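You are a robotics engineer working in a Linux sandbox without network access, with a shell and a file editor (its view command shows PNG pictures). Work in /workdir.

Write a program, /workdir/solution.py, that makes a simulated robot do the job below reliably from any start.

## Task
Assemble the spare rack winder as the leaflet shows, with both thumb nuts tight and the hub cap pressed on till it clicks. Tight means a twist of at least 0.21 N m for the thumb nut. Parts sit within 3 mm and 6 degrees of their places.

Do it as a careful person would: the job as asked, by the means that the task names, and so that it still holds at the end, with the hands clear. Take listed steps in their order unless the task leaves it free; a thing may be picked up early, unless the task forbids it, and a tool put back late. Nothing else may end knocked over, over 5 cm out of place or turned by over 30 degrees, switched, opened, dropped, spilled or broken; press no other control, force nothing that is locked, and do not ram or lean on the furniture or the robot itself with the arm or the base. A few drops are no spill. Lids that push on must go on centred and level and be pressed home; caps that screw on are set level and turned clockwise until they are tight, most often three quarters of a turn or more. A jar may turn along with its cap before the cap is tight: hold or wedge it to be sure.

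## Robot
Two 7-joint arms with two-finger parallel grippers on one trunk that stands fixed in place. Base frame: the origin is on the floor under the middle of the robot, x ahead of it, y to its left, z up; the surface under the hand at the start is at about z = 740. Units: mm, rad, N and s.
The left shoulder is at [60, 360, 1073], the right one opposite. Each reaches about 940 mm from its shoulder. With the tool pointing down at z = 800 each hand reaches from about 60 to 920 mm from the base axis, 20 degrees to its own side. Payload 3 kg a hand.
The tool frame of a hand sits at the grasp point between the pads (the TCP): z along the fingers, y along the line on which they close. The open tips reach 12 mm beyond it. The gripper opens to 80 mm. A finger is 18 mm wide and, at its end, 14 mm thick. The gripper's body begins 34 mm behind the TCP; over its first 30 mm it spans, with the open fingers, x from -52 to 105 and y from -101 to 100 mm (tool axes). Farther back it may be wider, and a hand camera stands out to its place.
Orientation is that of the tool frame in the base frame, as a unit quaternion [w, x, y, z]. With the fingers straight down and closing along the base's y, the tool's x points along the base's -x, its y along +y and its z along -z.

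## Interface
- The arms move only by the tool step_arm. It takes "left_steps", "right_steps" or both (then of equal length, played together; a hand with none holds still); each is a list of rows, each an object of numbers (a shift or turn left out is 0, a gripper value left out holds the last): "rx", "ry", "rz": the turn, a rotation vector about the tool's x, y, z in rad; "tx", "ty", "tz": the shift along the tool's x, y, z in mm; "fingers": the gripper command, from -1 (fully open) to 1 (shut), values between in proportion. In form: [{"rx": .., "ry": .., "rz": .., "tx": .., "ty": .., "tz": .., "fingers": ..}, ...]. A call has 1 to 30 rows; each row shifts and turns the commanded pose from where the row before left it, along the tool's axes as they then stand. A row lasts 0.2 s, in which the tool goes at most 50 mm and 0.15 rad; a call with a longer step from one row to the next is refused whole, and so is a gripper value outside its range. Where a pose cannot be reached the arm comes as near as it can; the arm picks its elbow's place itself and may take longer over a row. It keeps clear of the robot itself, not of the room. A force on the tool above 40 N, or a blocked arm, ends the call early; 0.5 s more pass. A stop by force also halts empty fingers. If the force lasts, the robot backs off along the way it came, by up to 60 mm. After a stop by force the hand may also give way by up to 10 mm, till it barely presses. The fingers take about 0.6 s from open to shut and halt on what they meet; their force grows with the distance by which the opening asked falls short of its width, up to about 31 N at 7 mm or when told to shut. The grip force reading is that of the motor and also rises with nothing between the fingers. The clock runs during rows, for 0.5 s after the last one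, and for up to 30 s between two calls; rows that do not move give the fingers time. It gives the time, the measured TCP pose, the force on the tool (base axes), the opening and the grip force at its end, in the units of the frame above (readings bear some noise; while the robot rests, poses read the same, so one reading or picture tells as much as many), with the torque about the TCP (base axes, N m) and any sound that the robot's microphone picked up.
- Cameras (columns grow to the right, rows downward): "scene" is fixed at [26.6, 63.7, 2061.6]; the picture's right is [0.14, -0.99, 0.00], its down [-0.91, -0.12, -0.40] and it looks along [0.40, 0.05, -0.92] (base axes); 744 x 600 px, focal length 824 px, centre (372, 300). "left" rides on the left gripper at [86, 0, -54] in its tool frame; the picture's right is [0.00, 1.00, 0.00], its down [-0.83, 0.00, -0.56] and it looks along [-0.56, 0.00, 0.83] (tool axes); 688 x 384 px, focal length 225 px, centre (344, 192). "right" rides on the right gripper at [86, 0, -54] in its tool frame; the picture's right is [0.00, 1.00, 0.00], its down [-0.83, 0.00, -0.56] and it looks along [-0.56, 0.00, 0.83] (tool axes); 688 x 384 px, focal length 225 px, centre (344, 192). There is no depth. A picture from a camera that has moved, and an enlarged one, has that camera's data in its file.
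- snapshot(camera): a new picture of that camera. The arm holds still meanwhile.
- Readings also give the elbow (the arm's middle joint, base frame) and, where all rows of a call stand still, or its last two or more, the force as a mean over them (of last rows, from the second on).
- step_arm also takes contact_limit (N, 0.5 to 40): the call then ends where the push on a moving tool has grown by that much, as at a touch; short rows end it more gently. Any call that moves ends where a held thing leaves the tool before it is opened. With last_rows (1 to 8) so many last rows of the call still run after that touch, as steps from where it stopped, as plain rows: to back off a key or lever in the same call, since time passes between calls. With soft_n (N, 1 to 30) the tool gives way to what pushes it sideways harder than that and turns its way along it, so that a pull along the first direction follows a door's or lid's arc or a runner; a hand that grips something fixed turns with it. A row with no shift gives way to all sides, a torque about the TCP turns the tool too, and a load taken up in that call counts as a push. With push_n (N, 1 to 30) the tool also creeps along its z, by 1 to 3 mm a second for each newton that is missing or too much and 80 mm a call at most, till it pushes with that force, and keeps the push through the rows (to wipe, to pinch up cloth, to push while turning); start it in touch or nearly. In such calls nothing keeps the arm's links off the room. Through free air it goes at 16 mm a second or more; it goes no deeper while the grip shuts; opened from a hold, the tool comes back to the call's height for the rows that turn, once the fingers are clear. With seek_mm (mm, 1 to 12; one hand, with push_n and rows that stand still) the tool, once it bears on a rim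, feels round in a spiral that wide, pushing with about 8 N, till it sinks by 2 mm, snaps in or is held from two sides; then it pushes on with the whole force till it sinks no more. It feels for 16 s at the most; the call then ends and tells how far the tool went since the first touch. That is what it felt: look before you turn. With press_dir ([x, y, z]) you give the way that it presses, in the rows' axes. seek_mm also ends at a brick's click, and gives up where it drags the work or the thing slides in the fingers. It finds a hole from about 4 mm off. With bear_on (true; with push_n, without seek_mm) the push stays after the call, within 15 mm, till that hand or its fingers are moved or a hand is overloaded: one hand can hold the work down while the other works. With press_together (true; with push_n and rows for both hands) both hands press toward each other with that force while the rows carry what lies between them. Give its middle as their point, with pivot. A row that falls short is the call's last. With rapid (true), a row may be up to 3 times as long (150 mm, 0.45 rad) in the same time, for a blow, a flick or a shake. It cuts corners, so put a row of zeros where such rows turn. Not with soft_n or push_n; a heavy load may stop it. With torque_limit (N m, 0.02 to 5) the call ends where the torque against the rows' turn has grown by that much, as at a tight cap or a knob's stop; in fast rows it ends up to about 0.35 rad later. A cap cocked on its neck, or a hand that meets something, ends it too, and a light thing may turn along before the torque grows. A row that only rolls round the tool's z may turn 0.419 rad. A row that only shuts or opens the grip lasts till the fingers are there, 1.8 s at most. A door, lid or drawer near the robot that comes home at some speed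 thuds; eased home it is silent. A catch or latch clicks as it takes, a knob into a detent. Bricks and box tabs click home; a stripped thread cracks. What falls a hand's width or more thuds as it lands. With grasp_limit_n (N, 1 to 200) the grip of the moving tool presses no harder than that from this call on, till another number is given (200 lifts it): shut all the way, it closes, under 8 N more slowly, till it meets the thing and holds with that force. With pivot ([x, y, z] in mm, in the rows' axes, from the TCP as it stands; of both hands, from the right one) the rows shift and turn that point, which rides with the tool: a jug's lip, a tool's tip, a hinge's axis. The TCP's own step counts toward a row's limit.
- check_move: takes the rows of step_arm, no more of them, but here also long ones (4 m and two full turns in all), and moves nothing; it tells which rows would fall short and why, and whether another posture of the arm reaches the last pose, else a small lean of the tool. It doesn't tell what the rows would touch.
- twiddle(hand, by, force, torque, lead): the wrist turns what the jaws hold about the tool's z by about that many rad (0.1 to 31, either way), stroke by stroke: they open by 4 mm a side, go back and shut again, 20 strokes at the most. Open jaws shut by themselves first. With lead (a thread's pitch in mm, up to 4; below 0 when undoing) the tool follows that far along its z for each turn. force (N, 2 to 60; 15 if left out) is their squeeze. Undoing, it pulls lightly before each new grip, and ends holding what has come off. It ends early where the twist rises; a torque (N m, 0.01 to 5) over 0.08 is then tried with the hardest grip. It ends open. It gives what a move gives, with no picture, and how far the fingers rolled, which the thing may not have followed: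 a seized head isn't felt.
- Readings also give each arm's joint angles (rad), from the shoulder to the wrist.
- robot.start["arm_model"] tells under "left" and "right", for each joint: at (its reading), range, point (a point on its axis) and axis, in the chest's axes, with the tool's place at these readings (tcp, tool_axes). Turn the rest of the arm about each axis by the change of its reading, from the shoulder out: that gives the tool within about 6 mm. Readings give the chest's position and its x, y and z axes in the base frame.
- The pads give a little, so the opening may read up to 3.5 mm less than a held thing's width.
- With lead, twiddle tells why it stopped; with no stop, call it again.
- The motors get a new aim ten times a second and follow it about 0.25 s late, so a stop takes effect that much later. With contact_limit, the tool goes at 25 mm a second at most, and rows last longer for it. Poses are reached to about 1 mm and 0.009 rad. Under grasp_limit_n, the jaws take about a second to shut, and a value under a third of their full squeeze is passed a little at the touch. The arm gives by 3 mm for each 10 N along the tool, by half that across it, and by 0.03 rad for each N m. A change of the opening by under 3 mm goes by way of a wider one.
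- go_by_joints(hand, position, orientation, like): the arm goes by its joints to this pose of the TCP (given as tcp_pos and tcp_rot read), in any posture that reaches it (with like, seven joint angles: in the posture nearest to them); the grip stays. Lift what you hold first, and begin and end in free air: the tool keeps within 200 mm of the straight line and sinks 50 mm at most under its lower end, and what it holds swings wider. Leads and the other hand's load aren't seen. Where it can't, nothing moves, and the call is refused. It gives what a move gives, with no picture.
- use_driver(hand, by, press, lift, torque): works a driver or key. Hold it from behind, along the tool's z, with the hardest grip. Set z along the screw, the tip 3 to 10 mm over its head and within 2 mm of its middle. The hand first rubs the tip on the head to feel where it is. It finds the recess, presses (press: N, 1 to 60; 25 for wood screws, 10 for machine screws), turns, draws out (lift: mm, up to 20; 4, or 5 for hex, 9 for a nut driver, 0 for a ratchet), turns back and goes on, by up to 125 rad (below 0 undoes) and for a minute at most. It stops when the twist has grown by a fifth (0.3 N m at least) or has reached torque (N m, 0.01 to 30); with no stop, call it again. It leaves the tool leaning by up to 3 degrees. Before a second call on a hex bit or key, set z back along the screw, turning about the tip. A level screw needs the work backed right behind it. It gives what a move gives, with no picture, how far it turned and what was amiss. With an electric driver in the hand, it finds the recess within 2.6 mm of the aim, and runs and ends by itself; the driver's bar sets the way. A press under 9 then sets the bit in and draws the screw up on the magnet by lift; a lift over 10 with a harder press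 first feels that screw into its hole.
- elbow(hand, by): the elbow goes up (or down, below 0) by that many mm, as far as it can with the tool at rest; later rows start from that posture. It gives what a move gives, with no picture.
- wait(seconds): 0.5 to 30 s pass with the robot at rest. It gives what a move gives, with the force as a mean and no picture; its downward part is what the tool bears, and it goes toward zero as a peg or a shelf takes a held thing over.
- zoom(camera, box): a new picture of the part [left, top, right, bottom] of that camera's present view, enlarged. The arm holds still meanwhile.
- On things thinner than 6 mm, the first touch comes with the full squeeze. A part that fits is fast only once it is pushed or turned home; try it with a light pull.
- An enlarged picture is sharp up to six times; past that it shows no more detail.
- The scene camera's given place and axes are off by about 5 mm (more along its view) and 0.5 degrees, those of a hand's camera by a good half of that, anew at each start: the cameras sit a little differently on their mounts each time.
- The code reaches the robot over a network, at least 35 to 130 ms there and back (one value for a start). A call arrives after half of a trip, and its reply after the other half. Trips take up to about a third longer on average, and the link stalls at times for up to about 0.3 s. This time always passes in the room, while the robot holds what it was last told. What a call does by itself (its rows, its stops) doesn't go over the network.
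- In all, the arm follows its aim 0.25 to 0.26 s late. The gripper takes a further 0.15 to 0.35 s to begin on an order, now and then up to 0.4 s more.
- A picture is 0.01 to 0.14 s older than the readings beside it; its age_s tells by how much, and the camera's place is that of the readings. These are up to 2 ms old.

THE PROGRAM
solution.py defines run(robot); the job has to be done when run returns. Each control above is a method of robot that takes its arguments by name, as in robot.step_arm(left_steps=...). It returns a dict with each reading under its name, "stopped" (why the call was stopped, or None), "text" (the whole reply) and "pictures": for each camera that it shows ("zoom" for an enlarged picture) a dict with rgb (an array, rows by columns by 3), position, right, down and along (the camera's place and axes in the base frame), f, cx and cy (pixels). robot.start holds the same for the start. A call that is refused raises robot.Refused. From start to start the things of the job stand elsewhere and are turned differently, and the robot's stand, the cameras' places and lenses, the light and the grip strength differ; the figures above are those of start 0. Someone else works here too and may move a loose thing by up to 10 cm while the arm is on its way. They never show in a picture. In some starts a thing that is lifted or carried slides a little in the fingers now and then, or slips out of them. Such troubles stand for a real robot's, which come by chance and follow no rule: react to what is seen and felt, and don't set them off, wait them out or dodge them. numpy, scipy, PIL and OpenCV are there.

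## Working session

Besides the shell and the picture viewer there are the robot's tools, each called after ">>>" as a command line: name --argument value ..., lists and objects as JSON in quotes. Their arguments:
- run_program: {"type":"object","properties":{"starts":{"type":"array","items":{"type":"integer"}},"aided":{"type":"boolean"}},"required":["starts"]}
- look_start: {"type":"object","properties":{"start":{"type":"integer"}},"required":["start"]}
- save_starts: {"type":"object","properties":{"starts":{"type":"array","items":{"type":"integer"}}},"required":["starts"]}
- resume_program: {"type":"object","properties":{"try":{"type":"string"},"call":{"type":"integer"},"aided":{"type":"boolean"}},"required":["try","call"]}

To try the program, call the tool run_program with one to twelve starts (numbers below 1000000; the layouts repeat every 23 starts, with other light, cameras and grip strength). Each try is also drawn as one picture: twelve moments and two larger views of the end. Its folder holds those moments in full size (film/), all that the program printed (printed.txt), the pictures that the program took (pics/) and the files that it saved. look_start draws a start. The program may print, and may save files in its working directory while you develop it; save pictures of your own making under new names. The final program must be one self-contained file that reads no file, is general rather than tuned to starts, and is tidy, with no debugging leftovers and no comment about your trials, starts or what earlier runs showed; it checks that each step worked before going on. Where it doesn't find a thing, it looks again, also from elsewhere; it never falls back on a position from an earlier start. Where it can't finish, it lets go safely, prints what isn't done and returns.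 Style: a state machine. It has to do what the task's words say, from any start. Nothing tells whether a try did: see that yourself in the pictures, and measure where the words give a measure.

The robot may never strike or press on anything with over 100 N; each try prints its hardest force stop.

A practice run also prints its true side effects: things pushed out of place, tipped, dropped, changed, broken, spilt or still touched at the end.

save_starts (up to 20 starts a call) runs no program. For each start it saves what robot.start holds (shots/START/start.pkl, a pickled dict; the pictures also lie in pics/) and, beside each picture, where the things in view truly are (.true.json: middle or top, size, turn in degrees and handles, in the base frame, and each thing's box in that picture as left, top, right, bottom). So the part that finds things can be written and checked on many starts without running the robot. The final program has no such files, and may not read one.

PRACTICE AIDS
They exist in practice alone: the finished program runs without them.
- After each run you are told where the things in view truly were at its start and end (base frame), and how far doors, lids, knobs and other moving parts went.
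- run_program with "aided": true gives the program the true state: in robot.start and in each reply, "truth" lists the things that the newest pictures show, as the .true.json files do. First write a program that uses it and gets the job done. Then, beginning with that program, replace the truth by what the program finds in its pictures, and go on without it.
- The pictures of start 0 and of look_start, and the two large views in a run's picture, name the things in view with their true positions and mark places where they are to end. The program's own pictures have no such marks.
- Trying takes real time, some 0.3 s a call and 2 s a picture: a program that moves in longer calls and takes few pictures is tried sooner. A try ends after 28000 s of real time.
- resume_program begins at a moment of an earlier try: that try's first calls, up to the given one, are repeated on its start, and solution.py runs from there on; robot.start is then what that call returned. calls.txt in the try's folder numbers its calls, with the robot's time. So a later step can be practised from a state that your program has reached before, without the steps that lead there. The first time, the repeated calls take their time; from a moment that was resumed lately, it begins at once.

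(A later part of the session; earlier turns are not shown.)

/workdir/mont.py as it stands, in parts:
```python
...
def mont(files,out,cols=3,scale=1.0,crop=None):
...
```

>>> run_program --starts '[25,27,29,30,34,35,42,44,45,24,26,28]' --aided true

```text
start 25: the program ran to its end; ended at 59 s after 44 calls; force stops 0; side effects: none; picture: runs/007_start25/film.png
truly, at the start (base frame, mm): wire drum middle [527.0, 287.0, 754.0], turned -46.0 degrees; wire drum middle [406.0, 176.0, 747.0], turned -83.0 degrees; large gear middle [756.0, 298.0, 758.0], turned 134.0 degrees; ratchet wheel middle [652.0, 111.0, 762.0], turned -20.0 degrees; small gear middle [552.0, 214.0, 759.0], turned 153.0 degrees; pawl middle [520.0, -77.0, 750.0], turned -46.0 degrees; spacer sleeve middle [723.0, -402.0, 773.0], turned 116.0 degrees; spacer sleeve middle [479.0, -368.0, 764.0], turned 11.0 degrees; cover plate middle [713.0, -290.0, 761.0], turned -90.0 degrees; crank handle middle [522.0, -291.0, 754.0], turned 5.0 degrees; thumb nut middle [731.0, 40.0, 747.0], turned 145.0 degrees; thumb nut middle [823.0, -288.0, 747.0], turned 163.0 degrees; hub cap middle [545.0, -237.0, 757.0], turned -11.0 degrees; green parts board middle [643.0, 230.0, 744.0], turned -90.0 degrees; winder wall plate middle [618.0, -30.0, 792.0], turned -90.0 degrees; beige parts board middle [643.0, -290.0, 755.0], turned -90.0 degrees
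truly, at the end (base frame, mm): wire drum middle [527.0, 287.0, 754.0], turned -46.0 degrees; wire drum middle [406.0, 176.0, 747.0], turned -83.0 degrees; large gear middle [756.0, 298.0, 758.0], turned 134.0 degrees; ratchet wheel middle [652.0, 111.0, 762.0], turned -20.0 degrees; small gear middle [552.0, 214.0, 759.0], turned 153.0 degrees; pawl middle [520.0, -77.0, 750.0], turned -46.0 degrees; spacer sleeve middle [723.0, -402.0, 773.0], turned 116.0 degrees; spacer sleeve middle [479.0, -368.0, 764.0], turned 11.0 degrees; cover plate middle [713.0, -290.0, 761.0], turned -90.0 degrees; crank handle middle [522.0, -291.0, 754.0], turned 5.0 degrees; thumb nut middle [731.0, 40.0, 747.0], turned 145.0 degrees; thumb nut middle [823.0, -288.0, 747.0], turned 163.0 degrees; hub cap middle [545.0, -237.0, 757.0], turned -11.0 degrees; beige parts board middle [643.0, -290.0, 755.0], turned -90.0 degrees; winder wall plate middle [618.0, -30.0, 792.0], turned -90.0 degrees; red t-shirt middle [690.0, 474.0, 776.0]

start 27: the program ran to its end; ended at 55 s after 44 calls; force stops 0; side effects: none; picture: runs/007_start27/film.png
truly, at the start (base frame, mm): wire drum middle [521.0, 248.0, 753.0], turned 47.0 degrees; wire drum middle [426.0, 159.0, 747.0], turned -163.0 degrees; large gear middle [668.0, 255.0, 758.0], turned 6.0 degrees; ratchet wheel middle [492.0, 7.0, 753.0], turned -174.0 degrees; small gear middle [761.0, -37.0, 750.0], turned 73.0 degrees; pawl middle [741.0, 226.0, 759.0], turned 151.0 degrees; spacer sleeve middle [490.0, -391.0, 764.0], turned -149.0 degrees; spacer sleeve middle [490.0, -213.0, 764.0], turned -180.0 degrees; cover plate middle [713.0, -290.0, 761.0], turned -90.0 degrees; crank handle middle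 [719.0, -100.0, 749.0], turned -73.0 degrees; thumb nut middle [501.0, -92.0, 747.0], turned -99.0 degrees; thumb nut middle [453.0, -441.0, 747.0], turned -160.0 degrees; hub cap middle [495.0, -410.0, 750.0], turned -93.0 degrees; green parts board middle [643.0, 230.0, 744.0], turned -90.0 degrees; beige parts board middle [643.0, -290.0, 755.0], turned -90.0 degrees; yellow t-shirt middle [706.0, -534.0, 776.0]
truly, at the end (base frame, mm): wire drum middle [521.0, 248.0, 753.0], turned 47.0 degrees; wire drum middle [426.0, 159.0, 747.0], turned -163.0 degrees; large gear middle [668.0, 255.0, 758.0], turned 6.0 degrees; ratchet wheel middle [492.0, 7.0, 753.0], turned -174.0 degrees; small gear middle [761.0, -37.0, 750.0], turned 73.0 degrees; pawl middle [741.0, 226.0, 759.0], turned 151.0 degrees; spacer sleeve middle [490.0, -391.0, 764.0], turned -149.0 degrees; cover plate middle [713.0, -290.0, 761.0], turned -90.0 degrees; crank handle middle [719.0, -100.0, 749.0], turned -73.0 degrees; thumb nut middle [501.0, -92.0, 747.0], turned -99.0 degrees; thumb nut middle [453.0, -441.0, 747.0], turned -160.0 degrees; hub cap middle [495.0, -410.0, 750.0], turned -93.0 degrees; beige parts board middle [643.0, -290.0, 755.0], turned -90.0 degrees; yellow t-shirt middle [706.0, -534.0, 776.0]; blue wash tub middle [698.0, -538.0, 762.0], turned 90.0 degrees; red t-shirt middle [690.0, 474.0, 776.0]

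start 29: the program ran to its end; ended at 58 s after 44 calls; force stops 0; side effects: none; picture: runs/007_start29/film.png
truly, at the start (base frame, mm): wire drum middle [795.0, 453.0, 756.0], turned 120.0 degrees; wire drum middle [687.0, 446.0, 756.0], turned -99.0 degrees; large gear middle [483.0, 406.0, 749.0], turned -51.0 degrees; ratchet wheel middle [846.0, 375.0, 753.0], turned -130.0 degrees; small gear middle [649.0, 292.0, 759.0], turned 121.0 degrees; pawl middle [810.0, 128.0, 750.0], turned -57.0 degrees; spacer sleeve middle [553.0, -104.0, 748.0], turned 92.0 degrees; spacer sleeve middle [641.0, -116.0, 773.0], turned 67.0 degrees; cover plate middle [763.0, -140.0, 761.0], turned -90.0 degrees; crank handle middle [471.0, 148.0, 750.0], turned 40.0 degrees; thumb nut middle [516.0, 82.0, 747.0], turned 14.0 degrees; thumb nut middle [584.0, -217.0, 756.0], turned -82.0 degrees; hub cap middle [817.0, 37.0, 748.0], turned -71.0 degrees; beige parts board middle [693.0, -140.0, 755.0], turned -90.0 degrees; winder wall plate middle [668.0, 120.0, 792.0], turned -90.0 degrees; green parts board middle [693.0, 380.0, 744.0], turned -90.0 degrees
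truly, at the end (base frame, mm): wire drum middle [795.0, 453.0, 756.0], turned 120.0 degrees; wire drum middle [687.0, 446.0, 756.0], turned -99.0 degrees; large gear middle [483.0, 406.0, 749.0], turned -51.0 degrees; ratchet wheel middle [846.0, 375.0, 753.0], turned -130.0 degrees; small gear middle [649.0, 292.0, 759.0], turned 121.0 degrees; pawl middle [810.0, 128.0, 750.0], turned -57.0 degrees; spacer sleeve middle [553.0, -104.0, 748.0], turned 92.0 degrees; spacer sleeve middle [641.0, -116.0, 773.0], turned 67.0 degrees; cover plate middle [763.0, -140.0, 761.0], turned -90.0 degrees; crank handle middle [471.0, 148.0, 750.0], turned 40.0 degrees; thumb nut middle [516.0, 82.0, 747.0], turned 14.0 degrees; thumb nut middle [584.0, -217.0, 756.0], turned -82.0 degrees; hub cap middle [817.0, 37.0, 748.0], turned -71.0 degrees; beige parts board middle [693.0, -140.0, 755.0], turned -90.0 degrees; winder wall plate middle [668.0, 120.0, 792.0], turned -90.0 degrees; green parts board middle [693.0, 380.0, 744.0], turned -90.0 degrees

start 30: the program ran to its end; ended at 56 s after 44 calls; force stops 0; side effects: none; picture: runs/007_start30/film.png
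truly, at the start (base frame, mm): wire drum middle [750.0, 252.0, 756.0], turned 136.0 degrees; wire drum middle [587.0, 319.0, 747.0], turned 113.0 degrees; large gear middle [918.0, 381.0, 749.0], turned -142.0 degrees; ratchet wheel middle [581.0, 21.0, 753.0], turned 133.0 degrees; small gear middle [602.0, 155.0, 750.0], turned -153.0 degrees; pawl middle [828.0, 182.0, 745.0], turned -3.0 degrees; spacer sleeve middle [831.0, 79.0, 764.0], turned 90.0 degrees; spacer sleeve middle [599.0, -68.0, 764.0], turned 161.0 degrees; cover plate middle [813.0, -190.0, 761.0], turned -90.0 degrees; crank handle middle [619.0, -226.0, 754.0], turned 36.0 degrees; thumb nut middle [674.0, -78.0, 756.0], turned -67.0 degrees; thumb nut middle [775.0, -71.0, 756.0], turned 92.0 degrees; hub cap middle [759.0, -204.0, 757.0], turned -99.0 degrees; beige parts board middle [743.0, -190.0, 755.0], turned -90.0 degrees; green parts board middle [743.0, 330.0, 744.0], turned -90.0 degrees; yellow t-shirt middle [806.0, -434.0, 776.0]
truly, at the end (base frame, mm): wire drum middle [750.0, 252.0, 756.0], turned 136.0 degrees; wire drum middle [587.0, 319.0, 747.0], turned 113.0 degrees; large gear middle [918.0, 381.0, 749.0], turned -142.0 degrees; ratchet wheel middle [581.0, 21.0, 753.0], turned 133.0 degrees; small gear middle [602.0, 155.0, 750.0], turned -153.0 degrees; pawl middle [828.0, 182.0, 745.0], turned -3.0 degrees; spacer sleeve middle [831.0, 79.0, 764.0], turned 90.0 degrees; spacer sleeve middle [599.0, -68.0, 764.0], turned 161.0 degrees; cover plate middle [813.0, -190.0, 761.0], turned -90.0 degrees; crank handle middle [619.0, -226.0, 754.0], turned 36.0 degrees; thumb nut middle [674.0, -78.0, 756.0], turned -67.0 degrees; thumb nut middle [775.0, -71.0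, 756.0], turned 92.0 degrees; hub cap middle [759.0, -204.0, 757.0], turned -99.0 degrees; beige parts board middle [743.0, -190.0, 755.0], turned -90.0 degrees; yellow t-shirt middle [806.0, -434.0, 776.0]; blue wash tub middle [798.0, -438.0, 762.0], turned 90.0 degrees

start 34: the program ran to its end; ended at 55 s after 44 calls; force stops 0; side effects: none; picture: runs/007_start34/film.png
truly, at the start (base frame, mm): wire drum middle [582.0, 408.0, 756.0], turned 165.0 degrees; wire drum middle [511.0, 132.0, 747.0], turned -33.0 degrees; large gear middle [690.0, 454.0, 758.0], turned -90.0 degrees; ratchet wheel middle [779.0, 388.0, 753.0], turned -123.0 degrees; small gear middle [586.0, 285.0, 759.0], turned 63.0 degrees; pawl middle [384.0, 380.0, 750.0], turned 9.0 degrees; spacer sleeve middle [747.0, 45.0, 764.0], turned -73.0 degrees; spacer sleeve middle [762.0, -165.0, 764.0], turned 61.0 degrees; cover plate middle [713.0, -140.0, 761.0], turned -90.0 degrees; crank handle middle [582.0, -250.0, 758.0], turned -157.0 degrees; thumb nut middle [714.0, 143.0, 747.0], turned 165.0 degrees; thumb nut middle [524.0, -155.0, 751.0], turned -151.0 degrees; hub cap middle [478.0, -61.0, 748.0], turned -6.0 degrees; beige parts board middle [643.0, -140.0, 755.0], turned -90.0 degrees; yellow t-shirt middle [706.0, -384.0, 776.0]; green parts board middle [640.0, 376.0, 744.0], turned -90.0 degrees
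truly, at the end (base frame, mm): wire drum middle [582.0, 408.0, 756.0], turned 165.0 degrees; wire drum middle [511.0, 132.0, 747.0], turned -33.0 degrees; large gear middle [690.0, 454.0, 758.0], turned -90.0 degrees; ratchet wheel middle [779.0, 388.0, 753.0], turned -123.0 degrees; small gear middle [586.0, 285.0, 759.0], turned 63.0 degrees; pawl middle [384.0, 380.0, 750.0], turned 9.0 degrees; spacer sleeve middle [747.0, 45.0, 764.0], turned -73.0 degrees; spacer sleeve middle [762.0, -165.0, 764.0], turned 61.0 degrees; cover plate middle [713.0, -140.0, 761.0], turned -90.0 degrees; crank handle middle [582.0, -250.0, 758.0], turned -157.0 degrees; thumb nut middle [714.0, 143.0, 747.0], turned 165.0 degrees; thumb nut middle [524.0, -155.0, 751.0], turned -151.0 degrees; hub cap middle [478.0, -61.0, 748.0], turned -6.0 degrees; beige parts board middle [643.0, -140.0, 755.0], turned -90.0 degrees; yellow t-shirt middle [706.0, -384.0, 776.0]; green parts board middle [640.0, 376.0, 744.0], turned -90.0 degrees

start 35: the program ran to its end; ended at 57 s after 44 calls; force stops 0; side effects: none; picture: runs/007_start35/film.png
truly, at the start (base frame, mm): wire drum middle [786.0, 321.0, 756.0], turned 83.0 degrees; wire drum middle [586.0, 344.0, 747.0], turned -95.0 degrees; large gear middle [883.0, 455.0, 755.0], turned 95.0 degrees; ratchet wheel middle [834.0, 177.0, 753.0], turned -121.0 degrees; small gear middle [843.0, 381.0, 759.0], turned -64.0 degrees; pawl middle [834.0, 53.0, 750.0], turned -39.0 degrees; spacer sleeve middle [588.0, 118.0, 764.0], turned -78.0 degrees; spacer sleeve middle [603.0, -140.0, 748.0], turned -92.0 degrees; cover plate middle [813.0, -140.0, 761.0], turned -90.0 degrees; crank handle middle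 [738.0, -80.0, 784.0], turned -90.0 degrees; thumb nut middle [621.0, -68.0, 749.0], turned -134.0 degrees; thumb nut middle [829.0, -21.0, 756.0], turned -30.0 degrees; hub cap middle [558.0, -156.0, 748.0], turned -15.0 degrees; beige parts board middle [743.0, -140.0, 755.0], turned -90.0 degrees; green parts board middle [747.0, 372.0, 744.0], turned -90.0 degrees; winder wall plate middle [718.0, 120.0, 792.0], turned -90.0 degrees
truly, at the end (base frame, mm): wire drum middle [786.0, 321.0, 756.0], turned 83.0 degrees; wire drum middle [586.0, 344.0, 747.0], turned -95.0 degrees; large gear middle [883.0, 455.0, 755.0], turned 95.0 degrees; ratchet wheel middle [834.0, 177.0, 753.0], turned -121.0 degrees; small gear middle [843.0, 381.0, 759.0], turned -64.0 degrees; pawl middle [834.0, 53.0, 750.0], turned -39.0 degrees; spacer sleeve middle [588.0, 118.0, 764.0], turned -78.0 degrees; spacer sleeve middle [603.0, -140.0, 748.0], turned -92.0 degrees; cover plate middle [813.0, -140.0, 761.0], turned -90.0 degrees; crank handle middle [738.0, -80.0, 784.0], turned -90.0 degrees; thumb nut middle [621.0, -68.0, 749.0], turned -134.0 degrees; thumb nut middle [829.0, -21.0, 756.0], turned -30.0 degrees; hub cap middle [558.0, -156.0, 748.0], turned -15.0 degrees; beige parts board middle [743.0, -140.0, 755.0], turned -90.0 degrees; winder wall plate middle [718.0, 120.0, 792.0], turned -90.0 degrees; yellow t-shirt middle [806.0, -384.0, 776.0]

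start 42: the program ran to its end; ended at 56 s after 44 calls; force stops 0; side effects: none; picture: runs/007_start42/film.png
truly, at the start (base frame, mm): wire drum middle [406.0, 465.0, 747.0], turned -32.0 degrees; wire drum middle [702.0, 280.0, 756.0], turned 162.0 degrees; large gear middle [567.0, 246.0, 758.0], turned -101.0 degrees; ratchet wheel middle [462.0, 147.0, 753.0], turned -122.0 degrees; small gear middle [714.0, 124.0, 750.0], turned 10.0 degrees; pawl middle [491.0, 286.0, 750.0], turned 158.0 degrees; spacer sleeve middle [439.0, -88.0, 764.0], turned 109.0 degrees; spacer sleeve middle [507.0, -358.0, 764.0], turned -45.0 degrees; cover plate middle [713.0, -190.0, 761.0], turned -90.0 degrees; crank handle middle [632.0, -153.0, 784.0], turned -32.0 degrees; thumb nut middle [531.0, -43.0, 747.0], turned 126.0 degrees; thumb nut middle [474.0, 73.0, 747.0], turned 54.0 degrees; hub cap middle [523.0, -169.0, 750.0], turned 89.0 degrees; beige parts board middle [643.0, -190.0, 755.0], turned -90.0 degrees; winder wall plate middle [618.0, 70.0, 792.0], turned -90.0 degrees; green parts board middle [643.0, 330.0, 744.0], turned -90.0 degrees
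truly, at the end (base frame, mm): wire drum middle [406.0, 465.0, 747.0], turned -32.0 degrees; wire drum middle [702.0, 280.0, 756.0], turned 162.0 degrees; large gear middle [567.0, 246.0, 758.0], turned -101.0 degrees; ratchet wheel middle [462.0, 147.0, 753.0], turned -122.0 degrees; small gear middle [714.0, 124.0, 750.0], turned 10.0 degrees; pawl middle [491.0, 286.0, 750.0], turned 158.0 degrees; spacer sleeve middle [439.0, -88.0, 764.0], turned 109.0 degrees; spacer sleeve middle [507.0, -358.0, 764.0], turned -45.0 degrees; cover plate middle [713.0, -190.0, 761.0], turned -90.0 degrees; crank handle middle [632.0, -153.0, 784.0], turned -32.0 degrees; thumb nut middle [531.0, -43.0, 747.0], turned 126.0 degrees; thumb nut middle [474.0, 73.0, 747.0], turned 54.0 degrees; hub cap middle [523.0, -169.0, 750.0], turned 89.0 degrees; beige parts board middle [643.0, -190.0, 755.0], turned -90.0 degrees; yellow t-shirt middle [706.0, -434.0, 776.0]; blue wash tub middle [698.0, -438.0, 762.0], turned 90.0 degrees

start 44: the program ran to its end; ended at 57 s after 44 calls; force stops 0; side effects: none; picture: runs/007_start44/film.png
truly, at the start (base frame, mm): wire drum middle [502.0, 200.0, 747.0], turned -40.0 degrees; wire drum middle [519.0, 299.0, 747.0], turned 159.0 degrees; large gear middle [750.0, 192.0, 758.0], turned -1.0 degrees; ratchet wheel middle [839.0, 226.0, 762.0], turned -145.0 degrees; small gear middle [772.0, 296.0, 759.0], turned 31.0 degrees; pawl middle [824.0, 50.0, 750.0], turned 114.0 degrees; spacer sleeve middle [583.0, -162.0, 764.0], turned 132.0 degrees; spacer sleeve middle [649.0, -263.0, 773.0], turned 88.0 degrees; cover plate middle [813.0, -240.0, 761.0], turned -90.0 degrees; crank handle middle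 [852.0, -68.0, 754.0], turned 125.0 degrees; thumb nut middle [672.0, -218.0, 756.0], turned 107.0 degrees; thumb nut middle [619.0, -307.0, 753.0], turned 82.0 degrees; hub cap middle [763.0, -179.0, 757.0], turned -45.0 degrees; green parts board middle [743.0, 280.0, 744.0], turned -90.0 degrees; beige parts board middle [743.0, -240.0, 755.0], turned -90.0 degrees; winder wall plate middle [718.0, 20.0, 792.0], turned -90.0 degrees
truly, at the end (base frame, mm): wire drum middle [502.0, 200.0, 747.0], turned -40.0 degrees; wire drum middle [519.0, 299.0, 747.0], turned 159.0 degrees; large gear middle [750.0, 192.0, 758.0], turned -1.0 degrees; ratchet wheel middle [839.0, 226.0, 762.0], turned -145.0 degrees; small gear middle [772.0, 296.0, 759.0], turned 31.0 degrees; pawl middle [824.0, 50.0, 750.0], turned 114.0 degrees; spacer sleeve middle [583.0, -162.0, 764.0], turned 132.0 degrees; spacer sleeve middle [649.0, -263.0, 773.0], turned 88.0 degrees; cover plate middle [813.0, -240.0, 761.0], turned -90.0 degrees; crank handle middle [852.0, -68.0, 754.0], turned 125.0 degrees; thumb nut middle [672.0, -218.0, 756.0], turned 107.0 degrees; thumb nut middle [619.0, -307.0, 753.0], turned 82.0 degrees; hub cap middle [763.0, -179.0, 757.0], turned -45.0 degrees; beige parts board middle [743.0, -240.0, 755.0], turned -90.0 degrees; yellow t-shirt middle [806.0, -484.0, 776.0]; blue wash tub middle [798.0, -488.0, 762.0], turned 90.0 degrees

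start 45: the program ran to its end; ended at 56 s after 44 calls; force stops 0; side effects: none; picture: runs/007_start45/film.png
truly, at the start (base frame, mm): wire drum middle [673.0, 249.0, 756.0], turned 152.0 degrees; wire drum middle [480.0, 153.0, 747.0], turned 160.0 degrees; large gear middle [596.0, 384.0, 758.0], turned 159.0 degrees; ratchet wheel middle [477.0, 67.0, 753.0], turned -125.0 degrees; small gear middle [521.0, 307.0, 754.0], turned -159.0 degrees; pawl middle [776.0, 304.0, 745.0], turned 111.0 degrees; spacer sleeve middle [480.0, 14.0, 764.0], turned -128.0 degrees; spacer sleeve middle [450.0, -179.0, 764.0], turned -23.0 degrees; cover plate middle [713.0, -190.0, 761.0], turned -90.0 degrees; crank handle middle [584.0, -289.0, 758.0], turned 12.0 degrees; thumb nut middle [728.0, 111.0, 747.0], turned 135.0 degrees; thumb nut middle [736.0, 43.0, 747.0], turned 5.0 degrees; hub cap middle [537.0, -201.0, 757.0], turned 14.0 degrees; winder wall plate middle [618.0, 70.0, 792.0], turned -90.0 degrees; green parts board middle [643.0, 330.0, 744.0], turned -90.0 degrees; beige parts board middle [643.0, -190.0, 755.0], turned -90.0 degrees
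truly, at the end (base frame, mm): wire drum middle [673.0, 249.0, 756.0], turned 152.0 degrees; wire drum middle [480.0, 153.0, 747.0], turned 160.0 degrees; large gear middle [596.0, 384.0, 758.0], turned 159.0 degrees; ratchet wheel middle [477.0, 67.0, 753.0], turned -125.0 degrees; small gear middle [521.0, 307.0, 754.0], turned -159.0 degrees; pawl middle [776.0, 304.0, 745.0], turned 111.0 degrees; spacer sleeve middle [480.0, 14.0, 764.0], turned -128.0 degrees; spacer sleeve middle [450.0, -179.0, 764.0], turned -23.0 degrees; cover plate middle [713.0, -190.0, 761.0], turned -90.0 degrees; crank handle middle [584.0, -289.0, 758.0], turned 12.0 degrees; thumb nut middle [728.0, 111.0, 747.0], turned 135.0 degrees; thumb nut middle [736.0, 43.0, 747.0], turned 5.0 degrees; hub cap middle [537.0, -201.0, 757.0], turned 14.0 degrees; beige parts board middle [643.0, -190.0, 755.0], turned -90.0 degrees; yellow t-shirt middle [706.0, -434.0, 776.0]; blue wash tub middle [698.0, -438.0, 762.0], turned 90.0 degrees

start 24: the program ran to its end; ended at 58 s after 44 calls; force stops 0; side effects: none; picture: runs/007_start24/film.png
truly, at the start (base frame, mm): wire drum middle [426.0, 211.0, 747.0], turned 41.0 degrees; wire drum middle [743.0, 91.0, 747.0], turned -104.0 degrees; large gear middle [865.0, 330.0, 749.0], turned -19.0 degrees; ratchet wheel middle [494.0, 33.0, 753.0], turned 166.0 degrees; small gear middle [577.0, 207.0, 759.0], turned -5.0 degrees; pawl middle [391.0, 386.0, 750.0], turned 36.0 degrees; spacer sleeve middle [380.0, -226.0, 764.0], turned -119.0 degrees; spacer sleeve middle [835.0, -302.0, 764.0], turned -142.0 degrees; cover plate middle [713.0, -240.0, 761.0], turned -90.0 degrees; crank handle middle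 [756.0, -120.0, 755.0], turned 148.0 degrees; thumb nut middle [444.0, -241.0, 747.0], turned -98.0 degrees; thumb nut middle [516.0, 89.0, 747.0], turned 17.0 degrees; hub cap middle [579.0, -344.0, 757.0], turned 46.0 degrees; green parts board middle [631.0, 274.0, 744.0], turned -91.0 degrees; winder wall plate middle [618.0, 20.0, 792.0], turned -90.0 degrees; beige parts board middle [643.0, -240.0, 755.0], turned -90.0 degrees
truly, at the end (base frame, mm): wire drum middle [426.0, 211.0, 747.0], turned 41.0 degrees; wire drum middle [743.0, 91.0, 747.0], turned -104.0 degrees; large gear middle [865.0, 330.0, 749.0], turned -19.0 degrees; ratchet wheel middle [494.0, 33.0, 753.0], turned 166.0 degrees; small gear middle [577.0, 207.0, 759.0], turned -5.0 degrees; spacer sleeve middle [380.0, -226.0, 764.0], turned -119.0 degrees; spacer sleeve middle [835.0, -302.0, 764.0], turned -142.0 degrees; cover plate middle [713.0, -240.0, 761.0], turned -90.0 degrees; crank handle middle [756.0, -120.0, 755.0], turned 148.0 degrees; thumb nut middle [444.0, -241.0, 747.0], turned -98.0 degrees; thumb nut middle [516.0, 89.0, 747.0], turned 17.0 degrees; hub cap middle [579.0, -344.0, 757.0], turned 46.0 degrees; beige parts board middle [643.0, -240.0, 755.0], turned -90.0 degrees; yellow t-shirt middle [706.0, -484.0, 776.0]; blue wash tub middle [698.0, -488.0, 762.0], turned 90.0 degrees; red t-shirt middle [690.0, 524.0, 776.0]

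start 26: the program ran to its end; ended at 56 s after 44 calls; force stops 0; side effects: none; picture: runs/007_start26/film.png
truly, at the start (base frame, mm): wire drum middle [686.0, 320.0, 756.0], turned -143.0 degrees; wire drum middle [558.0, 305.0, 756.0], turned 87.0 degrees; large gear middle [688.0, 431.0, 758.0], turned -159.0 degrees; ratchet wheel middle [519.0, 478.0, 753.0], turned 88.0 degrees; small gear middle [489.0, 350.0, 750.0], turned 50.0 degrees; pawl middle [755.0, 352.0, 759.0], turned -36.0 degrees; spacer sleeve middle [662.0, -125.0, 773.0], turned -124.0 degrees; spacer sleeve middle [732.0, 47.0, 764.0], turned 17.0 degrees; cover plate middle [713.0, -140.0, 761.0], turned -90.0 degrees; crank handle middle [537.0, 105.0, 753.0], turned -119.0 degrees; thumb nut middle [721.0, 136.0, 747.0], turned -61.0 degrees; thumb nut middle [535.0, -18.0, 756.0], turned 58.0 degrees; hub cap middle [425.0, -178.0, 748.0], turned -103.0 degrees; beige parts board middle [643.0, -140.0, 755.0], turned -90.0 degrees; yellow t-shirt middle [706.0, -384.0, 776.0]; winder wall plate middle [618.0, 120.0, 792.0], turned -90.0 degrees
truly, at the end (base frame, mm): wire drum middle [686.0, 320.0, 756.0], turned -143.0 degrees; wire drum middle [558.0, 305.0, 756.0], turned 87.0 degrees; large gear middle [688.0, 431.0, 758.0], turned -159.0 degrees; ratchet wheel middle [519.0, 478.0, 753.0], turned 88.0 degrees; small gear middle [489.0, 350.0, 750.0], turned 50.0 degrees; pawl middle [755.0, 352.0, 759.0], turned -36.0 degrees; spacer sleeve middle [662.0, -125.0, 773.0], turned -124.0 degrees; spacer sleeve middle [732.0, 47.0, 764.0], turned 17.0 degrees; cover plate middle [713.0, -140.0, 761.0], turned -90.0 degrees; crank handle middle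 [537.0, 105.0, 753.0], turned -119.0 degrees; thumb nut middle [721.0, 136.0, 747.0], turned -61.0 degrees; thumb nut middle [535.0, -18.0, 756.0], turned 58.0 degrees; hub cap middle [425.0, -178.0, 748.0], turned -103.0 degrees; beige parts board middle [643.0, -140.0, 755.0], turned -90.0 degrees; yellow t-shirt middle [706.0, -384.0, 776.0]; blue wash tub middle [698.0, -388.0, 762.0], turned 90.0 degrees

start 28: the program ran to its end; ended at 57 s after 44 calls; force stops 0; side effects: none; picture: runs/007_start28/film.png
truly, at the start (base frame, mm): wire drum middle [463.0, 236.0, 747.0], turned -39.0 degrees; wire drum middle [478.0, 355.0, 747.0], turned -41.0 degrees; large gear middle [774.0, 383.0, 755.0], turned 149.0 degrees; ratchet wheel middle [466.0, 483.0, 753.0], turned 137.0 degrees; small gear middle [632.0, 260.0, 759.0], turned 58.0 degrees; pawl middle [746.0, 213.0, 759.0], turned 77.0 degrees; spacer sleeve middle [523.0, -291.0, 764.0], turned 134.0 degrees; spacer sleeve middle [648.0, -129.0, 773.0], turned 36.0 degrees; cover plate middle [713.0, -190.0, 761.0], turned -90.0 degrees; crank handle middle [541.0, 90.0, 750.0], turned 113.0 degrees; thumb nut middle [650.0, -221.0, 756.0], turned -171.0 degrees; thumb nut middle [508.0, -12.0, 747.0], turned 165.0 degrees; hub cap middle [466.0, -129.0, 748.0], turned 73.0 degrees; beige parts board middle [643.0, -190.0, 755.0], turned -90.0 degrees; green parts board middle [643.0, 330.0, 744.0], turned -90.0 degrees; winder wall plate middle [618.0, 70.0, 792.0], turned -90.0 degrees
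truly, at the end (base frame, mm): wire drum middle [463.0, 236.0, 747.0], turned -39.0 degrees; wire drum middle [478.0, 355.0, 747.0], turned -41.0 degrees; large gear middle [774.0, 383.0, 755.0], turned 149.0 degrees; ratchet wheel middle [466.0, 483.0, 753.0], turned 137.0 degrees; small gear middle [632.0, 260.0, 759.0], turned 58.0 degrees; pawl middle [746.0, 213.0, 759.0], turned 77.0 degrees; spacer sleeve middle [523.0, -291.0, 764.0], turned 134.0 degrees; spacer sleeve middle [648.0, -129.0, 773.0], turned 36.0 degrees; cover plate middle [713.0, -190.0, 761.0], turned -90.0 degrees; crank handle middle [541.0, 90.0, 750.0], turned 113.0 degrees; thumb nut middle [650.0, -221.0, 756.0], turned -171.0 degrees; thumb nut middle [508.0, -12.0, 747.0], turned 165.0 degrees; hub cap middle [466.0, -129.0, 748.0], turned 73.0 degrees; beige parts board middle [643.0, -190.0, 755.0], turned -90.0 degrees; green parts board middle [643.0, 330.0, 744.0], turned -90.0 degrees; winder wall plate middle [618.0, 70.0, 792.0], turned -90.0 degrees
```

```bash
cd /workdir; ls runs; df -h . | tail -1
```

```text
001_start0
004_start0
005_start0
006_start0
007_start24
007_start25
007_start26
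007_start27
007_start28
007_start29
007_start30
007_start34
007_start35
007_start42
007_start44
007_start45
/dev/vda        252G  1.9G   80G   3% /
```

```bash
cd /workdir; cat > ds.py <<'E'
import pickle,cv2,numpy as np,glob
def load(path):
    D=pickle.load(open(path,'rb'))
    P={}
    for n,d in D['log']:
        d=dict(d); d['rgb']=cv2.imdecode(d['rgb'],1); P[n]=d
    D['pics']=P; return D
def runs(pat='007'): return sorted(glob.glob('/workdir/runs/%s*/data.pkl'%pat))
E
python3 - <<'E'
from ds import *; from mont import mont
D=load('runs/007_start27/data.pkl'); print(list(D['pics']))
mont([D['pics'][k]['rgb'] for k in D['pics'] if k.startswith('sv')],'v/a.png',2)
L=[]
for f in runs():
    D=load(f)
    for t in D['truth']:
        pass
    for k,t in enumerate(D['truth']):
        if t.get('tilt') and ('crank' not in t['name']) :
            L+=[p['rgb'][:,130:558] for n,p in D['pics'].items() if n.startswith(t['name'].replace(' ','_')+'%d_'%k)]
mont(L,'v/b.png',6,0.75)
E
```

```text
['sv0_left', 'sv0_right', 'sv1_left', 'sv1_right', 'sv2_left', 'sv2_right', 'sv3_left', 'sv3_right', 'wire_drum0_0_left', 'wire_drum0_1_left', 'large_gear2_0_left', 'large_gear2_1_left', 'plate_right0', 'plate_right1', 'plate_right2', 'crank_handle9_0_right', 'crank_handle9_1_right', 'hub_cap12_0_right', 'hub_cap12_1_right', 'thumb_nut11_0_right', 'thumb_nut11_1_right', 'spacer_sleeve6_0_right', 'spacer_sleeve6_1_right']
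```

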